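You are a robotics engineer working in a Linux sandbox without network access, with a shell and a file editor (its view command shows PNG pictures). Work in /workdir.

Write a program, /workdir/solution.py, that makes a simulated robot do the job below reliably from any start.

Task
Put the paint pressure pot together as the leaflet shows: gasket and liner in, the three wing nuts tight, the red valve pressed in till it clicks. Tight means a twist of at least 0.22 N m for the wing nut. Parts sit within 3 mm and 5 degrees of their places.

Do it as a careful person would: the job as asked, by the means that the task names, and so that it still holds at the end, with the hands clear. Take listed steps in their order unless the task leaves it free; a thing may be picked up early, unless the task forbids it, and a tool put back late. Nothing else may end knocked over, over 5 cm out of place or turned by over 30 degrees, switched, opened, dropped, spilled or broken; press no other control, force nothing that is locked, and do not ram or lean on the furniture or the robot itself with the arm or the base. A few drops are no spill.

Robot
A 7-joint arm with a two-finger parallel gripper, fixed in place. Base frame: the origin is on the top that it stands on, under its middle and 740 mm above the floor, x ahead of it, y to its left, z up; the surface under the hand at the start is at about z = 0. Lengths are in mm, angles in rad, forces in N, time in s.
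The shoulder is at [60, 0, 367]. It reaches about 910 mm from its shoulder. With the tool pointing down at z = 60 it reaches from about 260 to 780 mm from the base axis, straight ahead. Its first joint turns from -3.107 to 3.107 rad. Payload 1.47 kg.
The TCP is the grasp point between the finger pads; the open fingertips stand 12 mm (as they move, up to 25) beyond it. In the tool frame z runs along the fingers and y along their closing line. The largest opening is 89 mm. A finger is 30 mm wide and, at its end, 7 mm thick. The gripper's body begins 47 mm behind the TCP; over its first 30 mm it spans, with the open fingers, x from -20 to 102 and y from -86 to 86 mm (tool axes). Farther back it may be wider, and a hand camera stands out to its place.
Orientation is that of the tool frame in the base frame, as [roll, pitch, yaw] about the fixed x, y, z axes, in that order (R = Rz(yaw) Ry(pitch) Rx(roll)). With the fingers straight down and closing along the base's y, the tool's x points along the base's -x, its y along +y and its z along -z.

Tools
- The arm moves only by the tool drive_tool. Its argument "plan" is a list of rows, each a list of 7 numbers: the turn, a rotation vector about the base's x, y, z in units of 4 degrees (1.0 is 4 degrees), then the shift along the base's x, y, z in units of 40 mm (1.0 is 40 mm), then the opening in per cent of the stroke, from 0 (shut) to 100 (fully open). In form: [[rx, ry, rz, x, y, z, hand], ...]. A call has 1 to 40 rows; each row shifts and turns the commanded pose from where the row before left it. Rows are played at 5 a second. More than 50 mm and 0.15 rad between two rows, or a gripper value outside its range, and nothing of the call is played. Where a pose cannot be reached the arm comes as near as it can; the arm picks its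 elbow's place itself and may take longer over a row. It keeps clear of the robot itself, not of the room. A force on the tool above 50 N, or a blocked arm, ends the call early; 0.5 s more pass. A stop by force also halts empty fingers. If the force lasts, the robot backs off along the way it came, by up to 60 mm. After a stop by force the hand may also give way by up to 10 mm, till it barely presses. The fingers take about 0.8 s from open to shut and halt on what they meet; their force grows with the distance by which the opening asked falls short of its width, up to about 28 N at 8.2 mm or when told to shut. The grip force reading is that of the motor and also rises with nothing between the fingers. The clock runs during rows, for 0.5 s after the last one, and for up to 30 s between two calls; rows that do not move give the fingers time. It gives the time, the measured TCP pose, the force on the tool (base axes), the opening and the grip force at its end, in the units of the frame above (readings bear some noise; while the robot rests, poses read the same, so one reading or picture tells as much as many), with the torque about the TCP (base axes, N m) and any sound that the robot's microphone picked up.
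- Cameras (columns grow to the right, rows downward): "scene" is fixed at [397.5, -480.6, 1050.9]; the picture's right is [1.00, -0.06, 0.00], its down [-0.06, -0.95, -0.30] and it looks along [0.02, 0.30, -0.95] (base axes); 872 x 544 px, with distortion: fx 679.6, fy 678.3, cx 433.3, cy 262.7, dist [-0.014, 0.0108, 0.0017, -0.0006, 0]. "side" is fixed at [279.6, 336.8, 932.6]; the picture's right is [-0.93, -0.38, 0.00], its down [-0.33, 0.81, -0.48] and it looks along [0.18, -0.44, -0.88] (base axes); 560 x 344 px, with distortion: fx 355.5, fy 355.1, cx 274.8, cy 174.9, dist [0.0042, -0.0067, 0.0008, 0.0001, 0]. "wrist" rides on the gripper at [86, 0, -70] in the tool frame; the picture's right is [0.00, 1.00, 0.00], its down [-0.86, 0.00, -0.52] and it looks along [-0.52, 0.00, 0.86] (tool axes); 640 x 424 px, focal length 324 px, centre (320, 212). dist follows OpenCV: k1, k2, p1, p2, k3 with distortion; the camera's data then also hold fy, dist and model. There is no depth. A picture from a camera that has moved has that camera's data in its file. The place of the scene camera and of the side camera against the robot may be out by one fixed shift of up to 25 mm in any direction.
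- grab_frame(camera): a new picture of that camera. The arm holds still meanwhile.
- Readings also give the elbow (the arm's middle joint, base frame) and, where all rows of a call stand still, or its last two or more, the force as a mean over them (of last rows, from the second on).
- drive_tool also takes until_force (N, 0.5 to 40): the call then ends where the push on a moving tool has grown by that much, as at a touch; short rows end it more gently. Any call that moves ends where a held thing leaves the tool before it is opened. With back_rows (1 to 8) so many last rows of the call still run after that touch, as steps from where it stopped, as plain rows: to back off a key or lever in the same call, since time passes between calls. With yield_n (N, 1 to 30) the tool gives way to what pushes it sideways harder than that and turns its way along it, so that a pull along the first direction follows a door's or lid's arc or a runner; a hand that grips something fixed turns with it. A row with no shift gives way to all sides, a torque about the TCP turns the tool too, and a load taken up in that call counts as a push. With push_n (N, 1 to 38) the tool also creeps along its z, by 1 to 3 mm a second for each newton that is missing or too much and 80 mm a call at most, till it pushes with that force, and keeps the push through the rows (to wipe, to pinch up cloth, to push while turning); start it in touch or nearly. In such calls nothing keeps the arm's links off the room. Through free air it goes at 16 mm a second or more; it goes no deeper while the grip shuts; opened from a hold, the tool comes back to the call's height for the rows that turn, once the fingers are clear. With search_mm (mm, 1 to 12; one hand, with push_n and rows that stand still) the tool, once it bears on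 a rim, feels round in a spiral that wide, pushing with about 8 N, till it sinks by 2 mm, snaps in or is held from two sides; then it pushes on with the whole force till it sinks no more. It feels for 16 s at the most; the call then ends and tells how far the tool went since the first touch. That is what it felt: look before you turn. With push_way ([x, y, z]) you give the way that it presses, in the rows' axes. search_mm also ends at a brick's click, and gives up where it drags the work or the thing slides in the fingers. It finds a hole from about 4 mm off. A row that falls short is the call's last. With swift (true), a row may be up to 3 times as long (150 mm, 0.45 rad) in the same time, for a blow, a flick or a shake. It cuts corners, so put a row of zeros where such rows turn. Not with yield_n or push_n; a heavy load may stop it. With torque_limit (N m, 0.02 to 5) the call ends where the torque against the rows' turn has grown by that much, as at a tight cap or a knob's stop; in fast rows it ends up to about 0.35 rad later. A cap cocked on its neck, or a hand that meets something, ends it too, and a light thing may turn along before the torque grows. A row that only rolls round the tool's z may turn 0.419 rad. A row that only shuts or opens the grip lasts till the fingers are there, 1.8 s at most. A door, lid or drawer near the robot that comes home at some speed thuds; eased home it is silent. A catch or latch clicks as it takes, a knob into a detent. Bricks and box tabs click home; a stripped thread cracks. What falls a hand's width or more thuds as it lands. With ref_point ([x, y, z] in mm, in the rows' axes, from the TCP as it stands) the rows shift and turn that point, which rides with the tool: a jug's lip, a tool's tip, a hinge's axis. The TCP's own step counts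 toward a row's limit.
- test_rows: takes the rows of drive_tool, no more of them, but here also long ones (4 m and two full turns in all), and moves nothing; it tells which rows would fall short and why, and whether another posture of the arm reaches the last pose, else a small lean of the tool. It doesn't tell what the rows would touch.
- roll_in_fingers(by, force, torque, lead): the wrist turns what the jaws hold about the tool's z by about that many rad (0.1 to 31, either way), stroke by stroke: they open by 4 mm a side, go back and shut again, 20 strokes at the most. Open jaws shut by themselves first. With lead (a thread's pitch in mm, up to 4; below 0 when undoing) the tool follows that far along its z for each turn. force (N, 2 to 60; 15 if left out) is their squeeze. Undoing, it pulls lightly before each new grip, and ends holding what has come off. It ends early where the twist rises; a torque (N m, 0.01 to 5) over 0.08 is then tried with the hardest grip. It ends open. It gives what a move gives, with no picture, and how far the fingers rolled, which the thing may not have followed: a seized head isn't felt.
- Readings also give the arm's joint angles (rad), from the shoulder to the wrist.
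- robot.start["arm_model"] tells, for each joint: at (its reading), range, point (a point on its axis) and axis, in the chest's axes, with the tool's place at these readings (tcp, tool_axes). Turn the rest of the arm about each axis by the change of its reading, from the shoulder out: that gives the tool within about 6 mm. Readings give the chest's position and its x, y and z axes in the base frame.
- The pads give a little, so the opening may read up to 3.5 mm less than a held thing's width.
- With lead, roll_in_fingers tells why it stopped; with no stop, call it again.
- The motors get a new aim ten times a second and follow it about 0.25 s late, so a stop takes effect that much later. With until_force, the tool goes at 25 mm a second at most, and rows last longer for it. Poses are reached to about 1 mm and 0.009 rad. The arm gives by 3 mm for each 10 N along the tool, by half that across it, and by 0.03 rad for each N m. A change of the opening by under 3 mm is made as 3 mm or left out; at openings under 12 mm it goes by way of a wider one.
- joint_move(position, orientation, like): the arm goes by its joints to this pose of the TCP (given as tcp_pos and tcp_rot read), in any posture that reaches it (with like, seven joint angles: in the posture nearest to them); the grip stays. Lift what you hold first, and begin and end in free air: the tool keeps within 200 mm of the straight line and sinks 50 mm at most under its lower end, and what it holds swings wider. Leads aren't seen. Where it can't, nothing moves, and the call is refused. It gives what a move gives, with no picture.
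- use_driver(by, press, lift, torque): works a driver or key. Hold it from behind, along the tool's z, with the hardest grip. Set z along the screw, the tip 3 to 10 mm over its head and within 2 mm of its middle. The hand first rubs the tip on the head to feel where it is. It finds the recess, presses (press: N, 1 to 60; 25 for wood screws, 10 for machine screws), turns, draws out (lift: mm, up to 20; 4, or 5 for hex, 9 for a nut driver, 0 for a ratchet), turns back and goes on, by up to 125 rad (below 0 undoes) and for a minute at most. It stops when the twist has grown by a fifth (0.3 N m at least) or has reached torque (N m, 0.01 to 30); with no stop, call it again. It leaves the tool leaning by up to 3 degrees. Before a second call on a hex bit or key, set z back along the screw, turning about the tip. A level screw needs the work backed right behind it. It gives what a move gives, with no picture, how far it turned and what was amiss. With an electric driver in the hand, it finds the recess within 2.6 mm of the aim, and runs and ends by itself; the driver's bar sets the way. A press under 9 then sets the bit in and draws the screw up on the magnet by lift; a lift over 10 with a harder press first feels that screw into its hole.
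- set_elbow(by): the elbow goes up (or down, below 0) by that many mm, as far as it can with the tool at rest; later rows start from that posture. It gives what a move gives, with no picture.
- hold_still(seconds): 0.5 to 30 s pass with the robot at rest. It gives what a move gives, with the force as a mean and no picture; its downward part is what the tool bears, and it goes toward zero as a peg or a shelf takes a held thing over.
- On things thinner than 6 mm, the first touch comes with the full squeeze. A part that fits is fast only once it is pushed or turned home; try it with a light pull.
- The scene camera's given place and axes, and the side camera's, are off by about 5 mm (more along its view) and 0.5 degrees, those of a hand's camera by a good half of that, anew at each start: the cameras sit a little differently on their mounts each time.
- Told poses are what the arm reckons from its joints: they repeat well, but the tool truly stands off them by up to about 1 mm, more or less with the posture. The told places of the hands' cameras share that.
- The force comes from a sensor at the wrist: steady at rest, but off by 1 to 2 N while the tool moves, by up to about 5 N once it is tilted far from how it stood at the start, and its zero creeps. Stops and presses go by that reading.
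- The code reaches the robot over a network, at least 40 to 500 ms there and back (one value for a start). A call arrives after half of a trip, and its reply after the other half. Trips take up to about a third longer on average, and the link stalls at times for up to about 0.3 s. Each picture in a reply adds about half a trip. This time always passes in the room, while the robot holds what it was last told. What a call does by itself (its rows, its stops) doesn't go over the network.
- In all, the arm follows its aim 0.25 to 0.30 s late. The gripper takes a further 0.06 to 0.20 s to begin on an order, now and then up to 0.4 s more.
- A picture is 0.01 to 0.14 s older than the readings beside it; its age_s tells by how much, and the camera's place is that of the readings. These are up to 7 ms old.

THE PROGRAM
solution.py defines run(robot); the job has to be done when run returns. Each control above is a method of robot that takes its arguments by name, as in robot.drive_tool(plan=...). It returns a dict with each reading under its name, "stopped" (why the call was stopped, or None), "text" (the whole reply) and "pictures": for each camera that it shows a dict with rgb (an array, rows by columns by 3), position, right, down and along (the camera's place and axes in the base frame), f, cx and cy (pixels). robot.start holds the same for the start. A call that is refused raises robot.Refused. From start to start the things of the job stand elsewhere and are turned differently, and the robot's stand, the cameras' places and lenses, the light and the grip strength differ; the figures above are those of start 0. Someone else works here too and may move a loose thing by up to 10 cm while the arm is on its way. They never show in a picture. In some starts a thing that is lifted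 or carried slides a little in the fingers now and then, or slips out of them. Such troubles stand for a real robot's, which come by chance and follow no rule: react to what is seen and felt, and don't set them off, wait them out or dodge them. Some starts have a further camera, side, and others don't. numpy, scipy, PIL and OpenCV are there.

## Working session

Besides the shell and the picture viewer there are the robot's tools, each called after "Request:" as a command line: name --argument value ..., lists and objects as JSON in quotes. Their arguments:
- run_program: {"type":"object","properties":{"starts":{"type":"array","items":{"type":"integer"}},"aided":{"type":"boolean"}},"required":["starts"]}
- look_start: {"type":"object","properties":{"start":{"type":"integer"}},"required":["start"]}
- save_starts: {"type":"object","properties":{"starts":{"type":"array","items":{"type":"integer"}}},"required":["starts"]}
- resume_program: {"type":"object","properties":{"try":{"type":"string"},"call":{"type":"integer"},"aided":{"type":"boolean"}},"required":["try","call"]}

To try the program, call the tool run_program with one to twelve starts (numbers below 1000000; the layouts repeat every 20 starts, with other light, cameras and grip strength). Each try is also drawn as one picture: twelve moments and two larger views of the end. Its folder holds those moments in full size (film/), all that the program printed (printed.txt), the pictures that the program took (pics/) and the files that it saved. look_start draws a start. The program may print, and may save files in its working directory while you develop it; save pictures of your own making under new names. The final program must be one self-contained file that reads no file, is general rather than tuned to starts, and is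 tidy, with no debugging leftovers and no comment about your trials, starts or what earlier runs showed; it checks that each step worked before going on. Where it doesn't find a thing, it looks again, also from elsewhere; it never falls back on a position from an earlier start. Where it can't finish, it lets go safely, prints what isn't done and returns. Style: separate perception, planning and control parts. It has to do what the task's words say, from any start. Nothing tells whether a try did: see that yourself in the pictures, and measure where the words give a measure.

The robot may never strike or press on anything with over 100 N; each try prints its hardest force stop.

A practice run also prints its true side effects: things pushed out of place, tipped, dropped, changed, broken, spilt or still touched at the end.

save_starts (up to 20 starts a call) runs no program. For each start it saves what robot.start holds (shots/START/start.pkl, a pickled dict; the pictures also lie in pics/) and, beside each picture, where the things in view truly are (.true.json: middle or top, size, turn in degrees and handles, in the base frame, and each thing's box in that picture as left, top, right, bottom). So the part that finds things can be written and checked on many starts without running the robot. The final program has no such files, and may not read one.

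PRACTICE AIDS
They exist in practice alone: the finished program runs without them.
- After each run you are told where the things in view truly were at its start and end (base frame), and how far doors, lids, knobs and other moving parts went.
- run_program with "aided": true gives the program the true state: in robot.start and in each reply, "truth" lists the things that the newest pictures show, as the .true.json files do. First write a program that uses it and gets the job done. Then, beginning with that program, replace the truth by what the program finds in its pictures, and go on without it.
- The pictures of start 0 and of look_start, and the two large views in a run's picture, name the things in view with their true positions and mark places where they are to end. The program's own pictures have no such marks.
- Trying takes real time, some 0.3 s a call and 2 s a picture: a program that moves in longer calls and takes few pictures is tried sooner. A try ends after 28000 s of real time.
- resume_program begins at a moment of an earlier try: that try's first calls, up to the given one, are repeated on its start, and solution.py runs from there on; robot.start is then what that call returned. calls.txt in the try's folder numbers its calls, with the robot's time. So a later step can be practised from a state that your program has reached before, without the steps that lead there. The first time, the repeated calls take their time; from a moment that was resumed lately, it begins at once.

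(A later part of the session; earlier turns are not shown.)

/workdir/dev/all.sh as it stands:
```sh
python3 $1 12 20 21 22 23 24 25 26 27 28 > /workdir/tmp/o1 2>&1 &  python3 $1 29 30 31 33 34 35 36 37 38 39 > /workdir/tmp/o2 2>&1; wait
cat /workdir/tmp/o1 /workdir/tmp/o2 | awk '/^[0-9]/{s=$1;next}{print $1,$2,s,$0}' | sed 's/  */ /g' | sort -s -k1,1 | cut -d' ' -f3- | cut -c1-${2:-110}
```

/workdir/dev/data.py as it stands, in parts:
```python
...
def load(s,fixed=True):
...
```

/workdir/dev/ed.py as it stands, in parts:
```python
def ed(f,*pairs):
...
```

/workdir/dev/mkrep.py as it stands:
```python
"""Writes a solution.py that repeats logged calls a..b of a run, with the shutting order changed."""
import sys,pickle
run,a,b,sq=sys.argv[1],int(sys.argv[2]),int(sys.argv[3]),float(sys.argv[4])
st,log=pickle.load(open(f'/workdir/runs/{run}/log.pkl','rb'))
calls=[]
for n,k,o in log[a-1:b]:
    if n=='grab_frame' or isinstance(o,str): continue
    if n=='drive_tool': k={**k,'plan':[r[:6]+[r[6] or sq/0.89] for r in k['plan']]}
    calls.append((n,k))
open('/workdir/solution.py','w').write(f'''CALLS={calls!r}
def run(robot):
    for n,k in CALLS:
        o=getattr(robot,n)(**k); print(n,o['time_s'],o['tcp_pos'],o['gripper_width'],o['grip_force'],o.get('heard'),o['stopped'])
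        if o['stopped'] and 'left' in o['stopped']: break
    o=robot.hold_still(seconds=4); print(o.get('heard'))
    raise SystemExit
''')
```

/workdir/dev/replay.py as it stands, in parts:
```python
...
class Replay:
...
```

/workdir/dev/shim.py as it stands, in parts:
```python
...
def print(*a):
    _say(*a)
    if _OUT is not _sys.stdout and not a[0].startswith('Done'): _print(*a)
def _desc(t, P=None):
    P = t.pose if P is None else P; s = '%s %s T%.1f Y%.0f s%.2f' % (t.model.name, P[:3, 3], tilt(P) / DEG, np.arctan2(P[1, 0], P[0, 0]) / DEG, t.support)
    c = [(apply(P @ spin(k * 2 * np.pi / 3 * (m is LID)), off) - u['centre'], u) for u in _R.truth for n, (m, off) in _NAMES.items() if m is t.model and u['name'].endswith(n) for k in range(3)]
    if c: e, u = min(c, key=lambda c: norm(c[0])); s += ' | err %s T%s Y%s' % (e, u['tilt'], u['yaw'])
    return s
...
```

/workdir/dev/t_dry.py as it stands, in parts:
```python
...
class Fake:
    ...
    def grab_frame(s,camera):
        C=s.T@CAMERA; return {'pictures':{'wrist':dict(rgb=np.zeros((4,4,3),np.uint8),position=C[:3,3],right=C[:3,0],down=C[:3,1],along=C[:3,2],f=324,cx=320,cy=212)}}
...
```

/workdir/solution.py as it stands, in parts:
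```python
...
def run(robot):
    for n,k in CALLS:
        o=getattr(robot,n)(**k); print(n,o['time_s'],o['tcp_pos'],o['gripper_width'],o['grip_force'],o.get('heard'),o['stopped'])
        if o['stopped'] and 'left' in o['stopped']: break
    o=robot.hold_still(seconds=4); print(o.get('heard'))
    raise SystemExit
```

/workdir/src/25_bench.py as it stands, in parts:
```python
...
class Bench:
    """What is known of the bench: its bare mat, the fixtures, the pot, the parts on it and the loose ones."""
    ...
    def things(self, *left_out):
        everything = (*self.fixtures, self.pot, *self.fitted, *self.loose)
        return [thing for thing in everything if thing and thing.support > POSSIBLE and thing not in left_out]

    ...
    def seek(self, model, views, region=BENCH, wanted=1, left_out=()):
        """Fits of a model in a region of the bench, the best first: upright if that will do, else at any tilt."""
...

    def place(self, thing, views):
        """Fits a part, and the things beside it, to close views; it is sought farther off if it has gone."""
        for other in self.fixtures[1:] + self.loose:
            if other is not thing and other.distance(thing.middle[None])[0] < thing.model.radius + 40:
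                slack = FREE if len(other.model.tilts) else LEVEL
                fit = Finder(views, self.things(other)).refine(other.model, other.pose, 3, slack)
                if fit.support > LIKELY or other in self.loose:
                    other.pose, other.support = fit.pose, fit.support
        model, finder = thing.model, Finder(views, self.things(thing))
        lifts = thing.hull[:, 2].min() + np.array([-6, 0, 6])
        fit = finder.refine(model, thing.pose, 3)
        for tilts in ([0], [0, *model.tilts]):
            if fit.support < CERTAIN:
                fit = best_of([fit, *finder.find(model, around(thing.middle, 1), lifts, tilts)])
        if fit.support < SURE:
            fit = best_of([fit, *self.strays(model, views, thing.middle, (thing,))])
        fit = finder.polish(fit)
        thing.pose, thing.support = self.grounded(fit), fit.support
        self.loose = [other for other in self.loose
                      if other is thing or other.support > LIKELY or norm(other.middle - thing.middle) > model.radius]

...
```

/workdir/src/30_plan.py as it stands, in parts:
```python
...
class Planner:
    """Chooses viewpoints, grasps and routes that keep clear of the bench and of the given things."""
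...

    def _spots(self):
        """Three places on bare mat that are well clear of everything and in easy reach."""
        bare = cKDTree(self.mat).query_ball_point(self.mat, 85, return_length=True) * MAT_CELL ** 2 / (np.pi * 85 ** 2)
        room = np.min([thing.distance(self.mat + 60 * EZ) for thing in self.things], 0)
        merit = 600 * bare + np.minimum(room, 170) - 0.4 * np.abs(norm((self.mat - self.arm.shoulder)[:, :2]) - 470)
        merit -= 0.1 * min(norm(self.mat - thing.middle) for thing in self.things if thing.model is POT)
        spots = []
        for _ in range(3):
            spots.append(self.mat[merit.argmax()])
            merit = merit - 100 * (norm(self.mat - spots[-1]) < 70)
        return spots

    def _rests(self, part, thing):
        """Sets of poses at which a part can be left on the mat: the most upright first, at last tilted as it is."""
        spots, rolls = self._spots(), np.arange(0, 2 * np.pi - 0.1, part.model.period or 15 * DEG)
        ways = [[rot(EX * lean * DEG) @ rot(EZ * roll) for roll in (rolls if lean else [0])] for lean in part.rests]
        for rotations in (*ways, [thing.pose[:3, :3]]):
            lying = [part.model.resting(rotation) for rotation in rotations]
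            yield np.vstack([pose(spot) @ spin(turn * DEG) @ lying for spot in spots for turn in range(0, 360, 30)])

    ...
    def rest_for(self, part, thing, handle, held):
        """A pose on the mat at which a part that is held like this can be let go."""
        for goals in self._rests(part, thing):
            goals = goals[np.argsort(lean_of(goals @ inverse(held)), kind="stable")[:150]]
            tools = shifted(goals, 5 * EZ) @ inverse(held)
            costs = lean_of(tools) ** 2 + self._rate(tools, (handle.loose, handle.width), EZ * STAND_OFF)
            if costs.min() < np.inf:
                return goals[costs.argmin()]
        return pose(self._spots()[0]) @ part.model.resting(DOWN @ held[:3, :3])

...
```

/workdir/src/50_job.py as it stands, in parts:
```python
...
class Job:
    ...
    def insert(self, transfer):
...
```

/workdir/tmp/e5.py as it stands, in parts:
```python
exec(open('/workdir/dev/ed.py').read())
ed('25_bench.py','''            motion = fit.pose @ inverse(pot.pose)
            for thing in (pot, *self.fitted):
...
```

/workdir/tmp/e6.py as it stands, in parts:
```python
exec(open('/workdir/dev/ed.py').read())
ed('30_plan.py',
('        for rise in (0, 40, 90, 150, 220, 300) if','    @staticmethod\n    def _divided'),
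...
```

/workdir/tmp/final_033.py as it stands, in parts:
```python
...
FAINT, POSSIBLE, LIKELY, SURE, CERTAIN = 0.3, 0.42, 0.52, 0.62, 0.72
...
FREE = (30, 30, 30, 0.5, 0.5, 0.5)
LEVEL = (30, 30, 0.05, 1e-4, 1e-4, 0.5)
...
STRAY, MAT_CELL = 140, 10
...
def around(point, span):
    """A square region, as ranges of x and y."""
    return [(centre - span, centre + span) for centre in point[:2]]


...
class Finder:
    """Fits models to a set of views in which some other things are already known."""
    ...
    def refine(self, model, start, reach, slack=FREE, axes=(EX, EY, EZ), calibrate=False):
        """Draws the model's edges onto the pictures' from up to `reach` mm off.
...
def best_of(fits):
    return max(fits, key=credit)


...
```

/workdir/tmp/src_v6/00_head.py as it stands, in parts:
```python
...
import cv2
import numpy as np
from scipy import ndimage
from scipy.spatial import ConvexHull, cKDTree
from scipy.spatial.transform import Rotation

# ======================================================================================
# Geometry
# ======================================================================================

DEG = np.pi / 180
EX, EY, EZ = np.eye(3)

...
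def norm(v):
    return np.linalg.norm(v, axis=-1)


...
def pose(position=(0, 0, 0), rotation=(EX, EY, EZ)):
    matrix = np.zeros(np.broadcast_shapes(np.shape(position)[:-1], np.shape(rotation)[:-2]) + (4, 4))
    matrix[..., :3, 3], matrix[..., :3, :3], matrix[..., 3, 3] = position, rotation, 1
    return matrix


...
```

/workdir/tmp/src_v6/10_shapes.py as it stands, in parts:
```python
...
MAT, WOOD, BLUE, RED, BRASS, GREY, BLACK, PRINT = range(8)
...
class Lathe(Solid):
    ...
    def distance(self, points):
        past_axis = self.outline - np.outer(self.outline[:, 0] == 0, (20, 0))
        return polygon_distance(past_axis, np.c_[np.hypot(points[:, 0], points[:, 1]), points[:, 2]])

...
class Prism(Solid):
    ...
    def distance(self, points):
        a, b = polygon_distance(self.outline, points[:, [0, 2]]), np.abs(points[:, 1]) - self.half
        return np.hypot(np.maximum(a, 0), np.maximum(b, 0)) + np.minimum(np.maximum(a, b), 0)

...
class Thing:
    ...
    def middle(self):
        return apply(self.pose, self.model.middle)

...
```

Request:
resume_program --try "040_start156" --call 380 --aided true

```text
start 156: the program ran to its end; ended at 796 s after 7 calls; force stops 0; side effects: none; picture: runs/043_start156/film.png
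truly, at the start (base frame, mm): blue pressure pot middle [390.0, -129.0, 68.0], turned -79.0 degrees; black gasket middle [236.0, 79.0, 20.0], turned -38.0 degrees; white liner cup middle [311.0, 242.0, 49.0], turned 135.0 degrees; pot lid middle [600.0, -208.0, 70.0], turned -26.0 degrees; red relief valve middle [561.0, -83.0, 20.0], turned 135.0 degrees; wing nut middle [681.0, -327.0, 8.0], turned -135.0 degrees; wing nut middle [543.0, -326.0, 20.0], turned -104.0 degrees; wing nut middle [572.0, -367.0, 20.0], turned 110.0 degrees; paint pot leaflet middle [599.0, 158.0, 133.0], turned -50.0 degrees; gasket board middle [264.0, 115.0, 9.0], turned -38.0 degrees
truly, at the end (base frame, mm): blue pressure pot middle [390.0, -128.0, 68.0], turned -80.0 degrees; black gasket middle [391.0, -128.0, 95.0], turned -7.0 degrees; white liner cup middle [390.0, -128.0, 64.0], turned 34.0 degrees; pot lid middle [399.0, -127.0, 89.0], turned -80.0 degrees; red relief valve middle [561.0, -83.0, 20.0], turned 135.0 degrees; wing nut middle [150.0, 126.0, 13.0], turned -51.0 degrees; wing nut middle [370.0, -183.0, 131.0], turned 139.0 degrees; wing nut middle [352.0, -84.0, 131.0], turned 108.0 degrees; gasket board middle [265.0, 115.0, 9.0], turned -38.0 degrees
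drive_tool 781.6 [706.2, -392.7, 32.2] 37.2 28.3 None None
drive_tool 783.8 [706.2, -392.8, 73.9] 37.2 27.6 None None
joint_move 785.6 [704.6, -393.5, 173.3] 37.2 27.9 None None
joint_move 786.5 [704.8, -393.5, 272.4] 36.7 27.8 None None
joint_move 789.1 [566.8, 190.3, 307.5] 36.7 28.2 None None
joint_move 791.2 [183.6, 246.3, 274.2] 0.0 11.8 thud, thud the held thing left the tool; the commanded pose is now the measured one
None
```

```bash
cd /workdir && python3 dev/mkrep.py 040_start156 381 386 32
```

```text
(no output)
```

Request:
resume_program --try "040_start156" --call 380 --aided true

```text
start 156: the program ran to its end; ended at 796 s after 7 calls; force stops 0; side effects: pot nut is still touched; picture: runs/044_start156/film.png
truly, at the start (base frame, mm): blue pressure pot middle [390.0, -129.0, 68.0], turned -79.0 degrees; black gasket middle [236.0, 79.0, 20.0], turned -38.0 degrees; white liner cup middle [311.0, 242.0, 49.0], turned 135.0 degrees; pot lid middle [600.0, -208.0, 70.0], turned -26.0 degrees; red relief valve middle [561.0, -83.0, 20.0], turned 135.0 degrees; wing nut middle [681.0, -327.0, 8.0], turned -135.0 degrees; wing nut middle [543.0, -326.0, 20.0], turned -104.0 degrees; wing nut middle [572.0, -367.0, 20.0], turned 110.0 degrees; paint pot leaflet middle [599.0, 158.0, 133.0], turned -50.0 degrees; gasket board middle [264.0, 115.0, 9.0], turned -38.0 degrees
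truly, at the end (base frame, mm): blue pressure pot middle [390.0, -128.0, 68.0], turned -80.0 degrees; black gasket middle [391.0, -128.0, 95.0], turned -7.0 degrees; pot lid middle [399.0, -127.0, 89.0], turned -80.0 degrees; red relief valve middle [561.0, -83.0, 20.0], turned 135.0 degrees; wing nut middle [183.0, 243.0, 251.0], turned -106.0 degrees; wing nut middle [370.0, -183.0, 131.0], turned 139.0 degrees; wing nut middle [352.0, -84.0, 131.0], turned 108.0 degrees; gasket board middle [264.0, 115.0, 9.0], turned -38.0 degrees
drive_tool 781.6 [706.2, -392.8, 32.2] 36.7 14.1 None None
drive_tool 783.8 [706.2, -392.9, 73.8] 36.7 13.4 None None
joint_move 784.9 [706.2, -393.6, 174.5] 36.7 13.7 None None
joint_move 786.6 [705.6, -393.9, 271.6] 36.7 13.5 None None
joint_move 789.2 [565.8, 191.3, 307.7] 36.7 13.8 None None
joint_move 791.1 [182.9, 246.5, 274.0] 36.7 13.8 None None
None
```

```bash
cd /workdir && cat > dev/mkrep2.py <<'E'
import sys,pickle
run,a,b,sq=sys.argv[1],int(sys.argv[2]),int(sys.argv[3]),float(sys.argv[4])
st,log=pickle.load(open(f'/workdir/runs/{run}/log.pkl','rb'))
calls=[]
for n,k,o in log[a-1:b]:
    if n=='grab_frame' or isinstance(o,str): continue
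    if n=='drive_tool': k={**k,'plan':[r[:6]+[r[6] or sq/0.89] for r in k['plan']]}
    calls.append((n,k))
calls+=[('hold_still',{'seconds':s}) for s in (2,2,4,4,8,15,30)]
open('/workdir/solution.py','w').write(f'''import numpy as np
CALLS={calls!r}
def run(robot):
    for n,k in CALLS:
        o=getattr(robot,n)(**k)
        T=[t for t in robot.grab_frame(camera='wrist').get('truth',[]) if t['name']=='wing nut']
        t=min(T,key=lambda t:np.linalg.norm(np.subtract(t['centre'],o['tcp_pos'])),default=None)
        print(n,o['time_s'],o['gripper_width'],o['grip_force'],o.get('heard'),o['stopped'],t and (np.subtract(t['centre'],o['tcp_pos']).round(1),t['tilt'],t['yaw']))
        if o['gripper_width']<33: break
    raise SystemExit
''')
E
python3 dev/mkrep2.py 040_start156 381 382 0
```

```text
(no output)
```

Request:
resume_program --try "040_start156" --call 380 --aided true

```text
start 156: the program ran to its end; ended at 854 s after 18 calls; force stops 0; side effects: pot nut is still touched; picture: runs/045_start156/film.png
truly, at the start (base frame, mm): blue pressure pot middle [390.0, -129.0, 68.0], turned -79.0 degrees; black gasket middle [236.0, 79.0, 20.0], turned -38.0 degrees; white liner cup middle [311.0, 242.0, 49.0], turned 135.0 degrees; pot lid middle [600.0, -208.0, 70.0], turned -26.0 degrees; red relief valve middle [561.0, -83.0, 20.0], turned 135.0 degrees; wing nut middle [681.0, -327.0, 8.0], turned -135.0 degrees; wing nut middle [543.0, -326.0, 20.0], turned -104.0 degrees; wing nut middle [572.0, -367.0, 20.0], turned 110.0 degrees; paint pot leaflet middle [599.0, 158.0, 133.0], turned -50.0 degrees; gasket board middle [264.0, 115.0, 9.0], turned -38.0 degrees
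truly, at the end (base frame, mm): blue pressure pot middle [390.0, -128.0, 68.0], turned -80.0 degrees; black gasket middle [391.0, -128.0, 95.0], turned -7.0 degrees; pot lid middle [399.0, -127.0, 89.0], turned -80.0 degrees; red relief valve middle [561.0, -83.0, 20.0], turned 135.0 degrees; wing nut middle [702.0, -395.0, 50.0], turned -166.0 degrees; wing nut middle [370.0, -183.0, 131.0], turned 139.0 degrees; wing nut middle [352.0, -84.0, 131.0], turned 108.0 degrees; lid board middle [555.0, -361.0, 39.0], turned -49.0 degrees
drive_tool 781.6 37.2 28.3 None None (array([ -3.2,  -2.3, -24.2]), 90, -166.0)
drive_tool 783.9 37.2 27.8 None None (array([ -4.2,  -2.3, -23. ]), 90, -166.0)
hold_still 786.6 37.2 28.0 None None (array([ -4.3,  -2.1, -24. ]), 90, -166.0)
hold_still 789.2 36.7 27.6 None None (array([ -4.3,  -2.1, -24. ]), 90, -166.0)
hold_still 793.9 36.7 28.0 None None (array([ -4.3,  -2.1, -24. ]), 90, -166.0)
hold_still 798.5 36.7 28.0 None None (array([ -4.3,  -2.1, -24. ]), 90, -166.0)
hold_still 807.2 36.7 27.9 None None (array([ -4.3,  -2.1, -24. ]), 90, -166.0)
hold_still 822.8 36.7 27.6 None None (array([ -4.3,  -2.1, -24. ]), 90, -166.0)
hold_still 853.5 36.7 28.3 None None (array([ -4.3,  -2.1, -24. ]), 90, -166.0)
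```

```bash
cd /workdir && python3 dev/mkrep2.py 040_start156 381 386 32
```

```text
(no output)
```

Request:
resume_program --try "040_start156" --call 380 --aided true

```text
start 156: the program ran to its end; ended at 861 s after 26 calls; force stops 0; side effects: pot nut is still touched; picture: runs/046_start156/film.png
truly, at the start (base frame, mm): blue pressure pot middle [390.0, -129.0, 68.0], turned -79.0 degrees; black gasket middle [236.0, 79.0, 20.0], turned -38.0 degrees; white liner cup middle [311.0, 242.0, 49.0], turned 135.0 degrees; pot lid middle [600.0, -208.0, 70.0], turned -26.0 degrees; red relief valve middle [561.0, -83.0, 20.0], turned 135.0 degrees; wing nut middle [681.0, -327.0, 8.0], turned -135.0 degrees; wing nut middle [543.0, -326.0, 20.0], turned -104.0 degrees; wing nut middle [572.0, -367.0, 20.0], turned 110.0 degrees; paint pot leaflet middle [599.0, 158.0, 133.0], turned -50.0 degrees; gasket board middle [264.0, 115.0, 9.0], turned -38.0 degrees
truly, at the end (base frame, mm): blue pressure pot middle [390.0, -128.0, 68.0], turned -80.0 degrees; black gasket middle [391.0, -128.0, 95.0], turned -7.0 degrees; pot lid middle [399.0, -127.0, 89.0], turned -80.0 degrees; red relief valve middle [561.0, -83.0, 20.0], turned 135.0 degrees; wing nut middle [184.0, 243.0, 250.0], turned -106.0 degrees; wing nut middle [370.0, -183.0, 131.0], turned 139.0 degrees; wing nut middle [352.0, -84.0, 131.0], turned 108.0 degrees; gasket board middle [264.0, 115.0, 9.0], turned -38.0 degrees
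drive_tool 781.6 36.7 14.1 None None (array([ -4.2,  -2.2, -24.2]), 90, -166.0)
drive_tool 784.0 36.7 13.7 None None (array([ -4.2,  -2.2, -23.2]), 90, -166.0)
joint_move 785.1 36.7 12.9 None None (array([ -3.9,  -2.5, -23.1]), 90, -166.0)
joint_move 786.1 36.7 13.6 None None (array([ -2.8,  -2.3, -20.8]), 90, -166.0)
joint_move 788.8 36.7 14.0 None None (array([ -3.2,  -1.3, -23.4]), 96, -135.0)
joint_move 791.4 36.7 13.1 None None (array([  0.5,  -4.1, -22.9]), 90, -106.0)
hold_still 794.0 36.7 13.9 None None (array([  0.5,  -4. , -23.8]), 90, -106.0)
hold_still 796.7 36.7 13.7 None None (array([  0.5,  -4. , -23.8]), 90, -106.0)
hold_still 801.4 36.7 13.2 None None (array([  0.5,  -4. , -23.8]), 90, -106.0)
hold_still 806.0 36.7 13.7 None None (array([  0.5,  -4. , -23.8]), 90, -106.0)
hold_still 814.7 36.7 13.3 None None (array([  0.5,  -4. , -23.8]), 90, -106.0)
hold_still 830.3 36.7 13.1 None None (array([  0.5,  -4. , -23.8]), 90, -106.0)
hold_still 861.0 36.7 13.8 None None (array([  0.5,  -4. , -23.8]), 90, -106.0)
```

```bash
cd /workdir && cp -r src tmp/src_v7 && cp tmp/final_033.py solution.py && cat > tmp/e.py <<'E'
exec(open('/workdir/dev/ed.py').read())
ed('25_bench.py','''        for other in self.fixtures[1:] + self.loose:
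            if other is not thing and other.distance(thing.middle[None])[0] < thing.model.radius + 40:
                slack = FREE if len(other.model.tilts) else LEVEL
                fit = Finder(views, self.things(other)).refine(other.model, other.pose, 3, slack)
                if fit.support > LIKELY or other in self.loose:
                    other.pose, other.support = fit.pose, fit.support
''','''        for other in self.fixtures[1:] + self.loose:
            if other is not thing and other.distance(thing.middle[None])[0] < thing.model.radius + 40:
                self._place_neighbour(other, views)
''','''    def place(self, thing, views):
''','''    def _place_neighbour(self, thing, views):
        """Follows a thing that the views show in passing; a board that has been shifted is sought nearby."""
        model = thing.model
        fit = Finder(views, self.things(thing)).refine(model, thing.pose, 3, FREE if len(model.tilts) else LEVEL)
        if model.colour == WOOD and fit.support < SURE:
            found = self.seek(model, views, around(thing.middle, STRAY), left_out=(thing,))
            fit = best_of([fit, *(other for other in found if other.support > SURE)])
        if fit.support > LIKELY or thing in self.loose:
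            thing.pose, thing.support = fit.pose, fit.support

    def place(self, thing, views):
''')
E
cat dev/ed.py; python3 tmp/e.py; grep -n "BOARD" src/10_shapes.py; cat dev/build.sh
```

```text
def ed(f,*pairs):
    p='/workdir/src/'+f if '/' not in f else f; s=open(p).read()
    for a,b in zip(pairs[::2],pairs[1::2]):
        if isinstance(a,tuple):
            i=s.index(a[0]); j=s.index(a[1],i+1) if a[1] else len(s); s=s[:i]+b+s[j:]
        else:
            assert s.count(a)==1,(s.count(a),a); s=s.replace(a,b)
    open(p,'w').write(s)
227:STUD_CIRCLE, STUD_TOP, LUG_HEIGHT, PITCH, BOARD_TOP = 58.0, 135.5, 21.9, 1.25, 8.0
255:LID_BOARD = Model("lid board", [
258:GASKET_BOARD = Model("gasket board", [
cd /workdir; cat src/*.py > solution.py; [ "$1" = final ] || cat dev/shim.py >> solution.py; python3 -m py_compile solution.py && wc -l solution.py
```

```bash
cd /workdir && sed -n 225,264p src/10_shapes.py; cat > dev/t_board.py <<'E'
import sys,types,time
sys.path.insert(0,'/workdir/dev')
from replay import *
run,upto=sys.argv[1],int(sys.argv[2])
m=types.ModuleType('sol'); sys.modules['sol']=m
exec(compile(open(f'/workdir/runs/{run}/solution.py').read(),'sol','exec'),m.__dict__)
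m._say=lambda *a:None
old=m.Bench.place
def place(self,thing,views):
    for o in self.fixtures[1:]:
        if o.distance(thing.middle[None])[0] < thing.model.radius + 40:
            fit=m.Finder(views,self.things(o)).refine(o.model,o.pose,3,m.LEVEL); s=m._desc(fit)
            if fit.support<m.SURE:
                t=time.time(); found=self.seek(o.model,views,m.around(o.middle,m.STRAY),left_out=(o,))
                s+='\n      -> '+'; '.join(m._desc(f) for f in found[:2])+' %.0fs'%(time.time()-t)
            print(run,len(m._R.log),thing.model.name,s,flush=True)
    return old(self,thing,views)
m.Bench.place=place
try: m.run(Replay(run,upto))
except Stop: pass
E
(OMP_NUM_THREADS=1 python3 dev/t_board.py 040_start156 380 > tmp/b1.txt 2>&1 &) ; OMP_NUM_THREADS=1 python3 dev/t_board.py 040_start152 380 > tmp/b2.txt 2>&1; sleep 20; cat tmp/b1.txt tmp/b2.txt
```

```text
STUD_CIRCLE, STUD_TOP, LUG_HEIGHT, PITCH, BOARD_TOP = 58.0, 135.5, 21.9, 1.25, 8.0
SPOKES = [spin(angle * DEG) for angle in (90, 210, 330)]
STUDS = [spoke @ pose((STUD_CIRCLE, 0, 0)) for spoke in SPOKES]
WING = [(8.98, 0.3), (18.2, 11.7), (18.3, 19.6), (14.7, 21.8), (10.2, 20.7), (7.65, 12.6)]
LID_STAND = pose((0, 38, 77.6))

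POT = Model("pot", [
    Lathe([(0, 0), (70, 0), (70, 12.5), (36, 12.5), (36, 84), (49, 84), (49, 91.7), (31, 91.7), (31, 17), (0, 17)],
          BLUE),
    Lathe([(31, 91.7), (33.3, 91.7), (31.1, 95.8)], GREY),
    *(block(45, 66.7, 17.5, 85, 90.5, BLUE, spoke) for spoke in SPOKES),
    *(tube(0, 3.8, 90.5, STUD_TOP, GREY, stud) for stud in STUDS)], 120, 3.5)
GASKET = Model("gasket", [tube(33.9, 48, 0, 4.4, BLACK)], 0, 3, (10, 20, 30, 45))
LINER = Model("liner", [Lathe([(0, 0), (29.05, 0), (29.05, 90.5), (26.3, 90.5), (26.3, 3), (0, 3)], GREY)],
              0, 3, (12, 25, 80, 90, 100, 168, 180))
LID = Model("lid", [
    Lathe([(0, 18.8), (31.7, 18.8), (31.7, 0), (48, 0), (48, 5.9), (35, 5.9), (35, 18.9), (13, 23.5), (13, 38),
           (0, 38)], GREY),
    tube(5.5, 12.9, 38, 49.9, BRASS),
    tube(0, 3.45, -65, 18.8, GREY),
    *(block(33, 50, 11.7, 6, 16.6, GREY, spoke) for spoke in SPOKES),
    *(tube(4.4, 10.5, 0, LUG_HEIGHT, GREY, stud) for stud in STUDS)], 120, 3.5, range(15, 181, 15), shiny=True)
NUT = Model("wing nut", [tube(4, 9, 0, 12.8, GREY), Prism(WING, 3.5, GREY), Prism(WING, 3.5, GREY, spin(np.pi))],
            180, 1.5, (15, 30, 50, 70, 90, 110, 129, 155, 180), shiny=True)
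VALVE = Model("valve", [
    Lathe([(0, 23), (9.8, 23), (9.8, 37.5), (7.5, 39.8), (0, 39.8)], RED),
    Lathe([(0, 0), (3.46, 0), (3.46, 10.4), (8.9, 10.4), (8.9, 23), (0, 23)], BRASS)],
    0, 1.5, (15, 45, 70, 90, 110, 135, 160, 180))
LID_BOARD = Model("lid board", [
    block(-99.5, 99.5, 219, 0, 8, WOOD), block(-15, 15, 30, 8, 21, WOOD, pose((83, -5, 0))),
    tube(30.6, 42, -69.6, 0, GREY, LID_STAND)], 360, 5)
GASKET_BOARD = Model("gasket board", [
    block(-84.5, 84.5, 199, 0, 8, WOOD),
    *(block(x - 3.8, x + 3.8, 99.5, 8, 17, WOOD, pose((0, -45.7, 0))) for x in (-22, 22))], 360, 5)
LEAFLET = Model("leaflet", [Prism([(-97.2, 4.5), (70, 0), (54.8, 264.5)], 421, PRINT, spin(np.pi / 2))], 360, 12)
ROBOT_FOOT = Model("robot's foot", [
    block(-140, 130, 340, 55, 100, BLACK, pose((0, 40, 0))), tube(0, 130, 0, 55, GREY),
    tube(0, 63, 100, 300, GREY, pose((60, 0, 0)))], 360, 10)
040_start156 38 gasket gasket board [264.6 116.1  -0. ] T0.0 Y-38 s0.81 | err [ 0.6  1.1 -0.3] T0 Y-38.0
040_start156 67 liner leaflet [600. 159.   0.] T0.0 Y-50 s0.67 | err [1. 1. 0.] T0 Y-50.0
040_start156 67 liner gasket board [265.  116.5  -0. ] T0.0 Y-38 s0.91 | err [ 1.   1.5 -0.3] T0 Y-38.0
040_start156 71 liner leaflet [599.8 159.   -0. ] T0.0 Y-50 s0.79 | err [ 0.8  1.  -0. ] T0 Y-50.0
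040_start156 71 liner gasket board [264.9 116.4  -0. ] T0.0 Y-38 s0.91 | err [ 0.9  1.4 -0.3] T0 Y-38.0
040_start156 98 lid lid board [ 572.2 -261.7   -0. ] T0.0 Y-49 s0.59 | err [15.2 75.3 -0. ] T0 Y-55.0
      -> lid board [ 572.2 -261.7   -0. ] T0.0 Y-49 s0.59 | err [15.2 75.3 -0. ] T0 Y-55.0 1s
040_start156 102 lid lid board [ 572.2 -261.7   -0. ] T0.0 Y-49 s0.28 | err [ 26.2 106.3  -0. ] T0 Y-54.0
      -> lid board [ 547.5 -366.9    0. ] T0.0 Y-54 s0.56 | err [1.5 1.1 0. ] T0 Y-54.0 1s
040_start156 112 lid leaflet [599.8 159.   -0. ] T0.0 Y-50 s0.00 | err [ 0.8  1.  -0. ] T0 Y-50.0
      -> leaflet [496.6  90.1   0. ] T0.0 Y-26 s0.20 | err [-102.4  -67.9    0. ] T0 Y-50.0 1s
040_start156 112 lid lid board [ 572.  -262.6   -0. ] T0.0 Y-47 s0.02 | err [ 26.  105.4  -0. ] T0 Y-54.0
      -> lid board [ 548.1 -366.1   -0. ] T0.0 Y-53 s0.88 | err [ 2.1  1.9 -0. ] T0 Y-54.0 1s
040_start156 117 lid leaflet [599.8 159.   -0. ] T0.0 Y-50 s0.00 | err [ 0.8  1.  -0. ] T0 Y-50.0
      -> leaflet [775.7 131.4   0. ] T0.0 Y-138 s0.45 | err [176.7 -26.6   0. ] T0 Y-50.0 1s
040_start156 117 lid lid board [ 572.4 -263.6   -0. ] T0.0 Y-46 s0.02 | err [ 26.4 104.4  -0. ] T0 Y-54.0
      -> lid board [ 548.1 -366.    -0. ] T0.0 Y-53 s0.91 | err [ 2.1  2.  -0. ] T0 Y-54.0 0s
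040_start156 173 wing nut lid board [ 573.3 -261.5   -0. ] T0.0 Y-49 s0.01 | err [ 27.3 106.5  -0. ] T0 Y-54.0
      -> lid board [ 547.  -366.8    0. ] T0.0 Y-54 s0.82 | err [1.  1.2 0. ] T0 Y-54.0 0s
040_start156 179 wing nut lid board [ 572.8 -260.7   -0. ] T0.0 Y-50 s0.03 | err [ 26.8 107.3  -0. ] T0 Y-54.0
      -> lid board [ 547.2 -366.9    0. ] T0.0 Y-53 s0.85 | err [1.2 1.1 0. ] T0 Y-54.0 0s
040_start156 191 wing nut lid board [ 574.9 -259.3   -0. ] T0.0 Y-51 s0.05 | err [ 26.9 107.7  -0. ] T0 Y-53.0
      -> lid board [ 548.2 -366.5    0. ] T0.0 Y-53 s0.88 | err [0.2 0.5 0. ] T0 Y-53.0 0s
040_start156 202 wing nut lid board [ 573.4 -260.5   -0. ] T0.0 Y-49 s0.08 | err [ 24.4 106.5  -0. ] T0 Y-53.0
      -> lid board [ 549.8 -366.3   -0. ] T0.0 Y-53 s0.82 | err [ 0.8  0.7 -0. ] T0 Y-53.0 0s
040_start156 213 wing nut lid board [ 573.3 -265.6   -0. ] T0.0 Y-49 s0.07 | err [ 23.3 101.4  -0. ] T0 Y-53.0
      -> lid board [ 550.5 -366.2    0. ] T0.0 Y-52 s0.84 | err [0.5 0.8 0. ] T0 Y-53.0 0s
040_start156 224 wing nut lid board [ 572.6 -261.    -0. ] T0.0 Y-50 s0.05 | err [ 19.6 105.   -0. ] T0 Y-52.0
      -> lid board [ 553.2 -365.5    0. ] T0.0 Y-52 s0.80 | err [0.2 0.5 0. ] T0 Y-52.0 0s
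040_start156 235 wing nut lid board [ 573.9 -260.1   -0. ] T0.0 Y-51 s0.05 | err [ 20.9 104.9  -0. ] T0 Y-51.0
      -> lid board [ 553.9 -364.7    0. ] T0.0 Y-51 s0.85 | err [0.9 0.3 0. ] T0 Y-51.0 0s
040_start156 246 wing nut lid board [ 570.3 -258.9   -0. ] T0.0 Y-49 s0.05 | err [ 13.3 105.1  -0. ] T0 Y-50.0
      -> lid board [ 557.3 -363.5    0. ] T0.0 Y-50 s0.76 | err [0.3 0.5 0. ] T0 Y-50.0 0s
040_start156 295 wing nut lid board [ 570.  -261.7   -0. ] T0.0 Y-48 s0.06 | err [ 13.  102.3  -0. ] T0 Y-50.0
      -> lid board [ 557.6 -363.3    0. ] T0.0 Y-50 s0.82 | err [0.6 0.7 0. ] T0 Y-50.0 0s
040_start156 299 wing nut lid board [ 570.7 -262.6   -0. ] T0.0 Y-49 s0.05 | err [ 13.7 101.4  -0. ] T0 Y-50.0
      -> lid board [ 557.5 -363.3    0. ] T0.0 Y-50 s0.84 | err [0.5 0.7 0. ] T0 Y-50.0 1s
040_start156 351 wing nut leaflet [599.2 159.2  -0. ] T0.0 Y-50 s0.75 | err [ 0.2  1.2 -0. ] T0 Y-50.0
040_start156 366 wing nut leaflet [599.7 158.5  -0. ] T0.0 Y-50 s0.70 | err [ 0.7  0.5 -0. ] T0 Y-50.0
040_start152 36 gasket gasket board [241.4 139.9  -0. ] T0.0 Y-38 s0.89 | err [-0.6 -0.1 -0.3] T0 Y-38.0
040_start152 64 liner leaflet [626.5 182.2  -0. ] T0.0 Y-47 s0.50 | err [ 1.5 -0.8 -0. ] T0 Y-47.0
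      -> leaflet [829.4  71.4   0. ] T0.0 Y-16 s0.53 | err [ 204.4 -111.6    0. ] T0 Y-47.0 1s
040_start152 90 lid leaflet [626.5 183.    0. ] T0.0 Y-47 s0.65 | err [ 1.5 -0.   0. ] T0 Y-47.0
040_start152 90 lid lid board [ 629.  -225.2    0. ] T0.0 Y-45 s0.91 | err [0.  1.8 0. ] T0 Y-45.0
040_start152 94 lid leaflet [625.4 184.2   0. ] T0.0 Y-47 s0.90 | err [0.4 1.2 0. ] T0 Y-47.0
040_start152 94 lid lid board [ 629.1 -225.3    0. ] T0.0 Y-45 s0.93 | err [0.1 1.7 0. ] T0 Y-45.0
040_start152 104 lid leaflet [625.2 184.1   0. ] T0.0 Y-47 s0.82 | err [0.2 1.1 0. ] T0 Y-47.0
040_start152 104 lid lid board [ 629.1 -225.1    0. ] T0.0 Y-45 s0.90 | err [0.1 1.9 0. ] T0 Y-45.0
040_start152 108 lid leaflet [625.7 183.8   0. ] T0.0 Y-47 s0.91 | err [0.7 0.8 0. ] T0 Y-47.0
040_start152 108 lid lid board [ 629.1 -225.4    0. ] T0.0 Y-45 s0.94 | err [0.1 1.6 0. ] T0 Y-45.0
040_start152 168 wing nut lid board [ 629.1 -226.1    0. ] T0.0 Y-45 s0.93 | err [0.1 0.9 0. ] T0 Y-45.0
040_start152 182 wing nut lid board [ 629.1 -225.9    0. ] T0.0 Y-45 s0.92 | err [0.1 1.1 0. ] T0 Y-45.0
040_start152 186 wing nut lid board [ 629.  -225.8    0.1] T0.0 Y-45 s0.94 | err [0.  1.2 0.1] T0 Y-45.0
040_start152 214 wing nut lid board [ 629.1 -225.9    0.1] T0.0 Y-45 s0.86 | err [0.1 1.1 0.1] T0 Y-45.0
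040_start152 321 wing nut leaflet [625.5 184.    0. ] T0.0 Y-47 s0.84 | err [0.5 1.  0. ] T0 Y-47.0
040_start152 329 wing nut leaflet [625.4 184.7   0. ] T0.0 Y-47 s0.73 | err [0.4 1.7 0. ] T0 Y-47.0
040_start152 344 wing nut leaflet [625.2 184.4   0. ] T0.0 Y-47 s0.78 | err [0.2 1.4 0. ] T0 Y-47.0
040_start152 350 wing nut leaflet [625.3 184.5   0. ] T0.0 Y-47 s0.86 | err [0.3 1.5 0. ] T0 Y-47.0
```

```bash
cd /workdir && python3 - <<'E'
import glob,pickle,os,numpy as np
n=0
for f in sorted(glob.glob('/workdir/runs/0*/log.pkl')):
    st,log=pickle.load(open(f,'rb')); first={}; seen=set()
    for i,(nm,k,o) in enumerate(log):
        if isinstance(o,str): continue
        for t in o.get('truth') or []:
            if any(w in t['name'] for w in ('leaflet','board','pressure pot')):
                c=np.array(t['centre']); first.setdefault(t['name'],c)
                if np.linalg.norm(c-first[t['name']])>25 and t['name'] not in seen:
                    seen.add(t['name']); print(f[14:27],i+1,t['name'],first[t['name']],c)
    n+=bool(first)
print(n)
E
```

```text
020_start0/lo 352 paint pot leaflet [732.  47. 133.] [802. -59. 133.]
020_start0/lo 353 lid board [ 687. -288.   39.] [ 664. -322.   39.]
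025_start63/l 361 blue pressure pot [441. -26.  68.] [430.  -3.  68.]
027_start81/l 94 lid board [ 586. -217.   39.] [ 619. -142.   39.]
040_start156/ 97 lid board [ 571. -263.   39.] [ 557. -333.   39.]
87
```

```bash
cd /workdir && cat > tmp/e.py <<'E'
exec(open('/workdir/dev/ed.py').read())
ed('25_bench.py','a board that has been shifted','a fixture that has been shifted',
'if model.colour == WOOD and fit.support < SURE:','if thing in self.fixtures and fit.support < SURE:',
'(other for other in found if other.support > SURE)','(other for other in found if other.support > CERTAIN)')
ed('30_plan.py','''    def _spots(self):
        """Three places on bare mat that are well clear of everything and in easy reach."""''',
'''    def _spots(self, start):
        """Three places on bare mat: well clear of everything, in easy reach, and on the way from a point to the pot."""''',
'''        merit -= 0.1 * min(norm(self.mat - thing.middle) for thing in self.things if thing.model is POT)
''','''        pot = next(thing for thing in self.things if thing.model is POT)
        merit -= 0.1 * (norm(self.mat - start) + norm(self.mat - pot.middle))
''','spots, rolls = self._spots(), ','spots, rolls = self._spots(thing.middle), ','pose(self._spots()[0])','pose(self._spots(thing.middle)[0])')
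E
python3 tmp/e.py; awk 'length>120' src/*.py; cat > dev/t_spot.py <<'E'
import sys,types,time
sys.path.insert(0,'/workdir/dev')
from replay import *
run,upto=sys.argv[1],int(sys.argv[2])
m=types.ModuleType('sol'); sys.modules['sol']=m
exec(compile(open(f'/workdir/runs/{run}/solution.py').read(),'sol','exec'),m.__dict__)
m._say=lambda *a:None
src=open('/workdir/src/30_plan.py').read(); i=src.index('    def _spots'); j=src.index('    def _rests')
import textwrap; exec(textwrap.dedent(src[i:j]),m.__dict__)
old=m.Planner.to_mat
def to_mat(self,part,thing):
    print(run,thing.model.name,thing.middle,'old',self._spots(),'new',m._spots(self,thing.middle),flush=True)
    return old(self,part,thing)
m.Planner.to_mat=to_mat
try: m.run(Replay(run,upto))
except Stop: pass
E
grep -l to_mat runs/039*/trace.txt runs/040*/trace.txt | while read f; do echo $(basename $(dirname $f)) $(grep to_mat $f | tail -1 | sed 's/^\[\([0-9]*\).*/\1/'); done | OMP_NUM_THREADS=1 xargs -P2 -L1 python3 dev/t_spot.py
```

```text
039_start132 lid [585.3   2.5  57.5] old [array([ 360, -360,    0]), array([220, 440,   0]), array([ 310, -310,    0])] new [array([ 360, -360,    0]), array([ 320, -300,    0]), array([270, 440,   0])]
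039_start132 lid [585.1   2.6  57.5] old [array([ 360, -360,    0]), array([220, 440,   0]), array([ 310, -310,    0])] new [array([ 360, -360,    0]), array([ 320, -300,    0]), array([270, 440,   0])]
040_start152 lid [564.3 -18.7  57.5] old [array([ 360, -360,    0]), array([210, 450,   0]), array([ 310, -310,    0])] new [array([ 360, -360,    0]), array([ 320, -300,    0]), array([270, 440,   0])]
040_start156 lid [ 631.5 -173.8   48.9] old [array([ 320, -390,    0]), array([ 260, -350,    0]), array([270, 420,   0])] new [array([ 320, -390,    0]), array([ 260, -350,    0]), array([ 370, -440,    0])]
040_start156 wing nut [ 702.9 -393.6    9.1] old [array([ 320, -390,    0]), array([ 260, -350,    0]), array([270, 420,   0])] new [array([ 320, -390,    0]), array([ 360, -450,    0]), array([ 260, -350,    0])]
```

```bash
cd /workdir && diff -r tmp/src_v7 src; awk 'length>120' src/*.py; sh dev/build.sh && cd dev && sh all.sh t_dry.py 200 2>&1 | tail -45 | cut -c1-170
```

```text
diff -r tmp/src_v7/25_bench.py src/25_bench.py
133a134,143
>     def _place_neighbour(self, thing, views):
>         """Follows a thing that the views show in passing; a fixture that has been shifted is sought nearby."""
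>         model = thing.model
>         fit = Finder(views, self.things(thing)).refine(model, thing.pose, 3, FREE if len(model.tilts) else LEVEL)
>         if thing in self.fixtures and fit.support < SURE:
>             found = self.seek(model, views, around(thing.middle, STRAY), left_out=(thing,))
>             fit = best_of([fit, *(other for other in found if other.support > CERTAIN)])
>         if fit.support > LIKELY or thing in self.loose:
>             thing.pose, thing.support = fit.pose, fit.support
> 
138,141c148
<                 slack = FREE if len(other.model.tilts) else LEVEL
<                 fit = Finder(views, self.things(other)).refine(other.model, other.pose, 3, slack)
<                 if fit.support > LIKELY or other in self.loose:
<                     other.pose, other.support = fit.pose, fit.support
---
>                 self._place_neighbour(other, views)
diff -r tmp/src_v7/30_plan.py src/30_plan.py
395,396c395,396
<     def _spots(self):
<         """Three places on bare mat that are well clear of everything and in easy reach."""
---
>     def _spots(self, start):
>         """Three places on bare mat: well clear of everything, in easy reach, and on the way from a point to the pot."""
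400c400,401
<         merit -= 0.1 * min(norm(self.mat - thing.middle) for thing in self.things if thing.model is POT)
---
>         pot = next(thing for thing in self.things if thing.model is POT)
>         merit -= 0.1 * (norm(self.mat - start) + norm(self.mat - pot.middle))
409c410
<         spots, rolls = self._spots(), np.arange(0, 2 * np.pi - 0.1, part.model.period or 15 * DEG)
---
>         spots, rolls = self._spots(thing.middle), np.arange(0, 2 * np.pi - 0.1, part.model.period or 15 * DEG)
428c429
<         return pose(self._spots()[0]) @ part.model.resting(DOWN @ held[:3, :3])
---
>         return pose(self._spots(thing.middle)[0]) @ part.model.resting(DOWN @ held[:3, :3])
2052 solution.py
12 dry [9, 4, 4, 4, 9, 8, 6] 144 133 rad (-2.9, 'lid board', 'lid') (195, 'gasket') ['lid:w7 c4.4 60/68'] 26s
20 dry [9, 4, 4, 4, 9, 8, 6] 125 116 rad (2.6, 'gasket board', 'gasket') (198, 'gasket') ['wing nut:w4 c3.0 30/30'] 23s
21 dry [9, 4, 4, 4, 9, 8, 6] 129 102 rad (8.2, 'pot', 'gasket') (200, 'gasket') ['wing nut:w18 c1.3 10/10'] 26s
22 dry [9, 4, 4, 4, 9, 8, 6] 119 102 rad (7.6, 'pot', 'gasket') (202, 'nuts') [] 21s
23 dry [9, 4, 4, 4, 9, 8, 6] 122 116 rad (2.6, 'gasket board', 'gasket') (192, 'gasket') [] 21s
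24 dry [9, 4, 4, 4, 9, 8, 6] 121 101 rad (8.1, 'pot', 'gasket') (216, 'gasket') [] 20s
25 dry [9, 4, 4, 4, 9, 8, 6] 128 107 rad (2.3, 'gasket board', 'gasket') (198, 'gasket') [] 22s
26 dry [9, 4, 4, 4, 9, 8, 6] 126 103 rad (1.3, 'gasket board', 'gasket') (207, 'gasket') [] 28s
27 dry [9, 4, 4, 4, 9, 8, 6] 136 119 rad (0.3, "robot's foot", 'gasket') (196, 'gasket') ['lid:w26 c2.5 42/70'] 24s
28 dry [9, 4, 4, 4, 9, 8, 6] 129 118 rad (1.0, "robot's foot", 'gasket') (194, 'lid') [] 22s
29 dry [9, 4, 4, 4, 9, 8, 6] 122 109 rad (2.2, 'gasket board', 'gasket') (191, 'gasket') [] 24s
30 dry [9, 4, 4, 4, 9, 8, 6] 121 110 rad (2.6, 'gasket board', 'gasket') (194, 'gasket') [] 22s
31 dry [9, 4, 4, 4, 9, 8, 6] 124 110 rad (2.2, 'gasket board', 'gasket') (194, 'gasket') [] 19s
33 dry [9, 4, 4, 4, 9, 8, 6] 118 102 rad (2.6, 'gasket board', 'gasket') (205, 'nuts') [] 22s
34 dry [9, 4, 4, 4, 9, 8, 6] 123 113 rad (8.1, 'pot', 'gasket') (211, 'nuts') [] 21s
35 dry [9, 4, 4, 4, 9, 8, 6] 121 106 rad (6.7, "robot's foot", 'gasket') (210, 'nuts') [] 23s
36 dry [9, 4, 4, 4, 9, 8, 6] 137 121 rad (2.5, 'gasket board', 'gasket') (240, 'nuts') ['wing nut:w37 c5.7 10/90', 'SINK'] 24s
37 dry [9, 4, 4, 4, 9, 8, 6] 126 112 rad (8.1, 'pot', 'gasket') (205, 'gasket') ['wing nut:w37 c3.1 40/40'] 29s
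38 dry [9, 4, 4, 4, 9, 8, 6] 125 99 rad (2.4, 'gasket board', 'gasket') (202, 'gasket') [] 26s
39 dry [9, 4, 4, 4, 9, 8, 6] 124 96 rad (1.3, 'gasket board', 'gasket') (193, 'gasket') [] 20s
```

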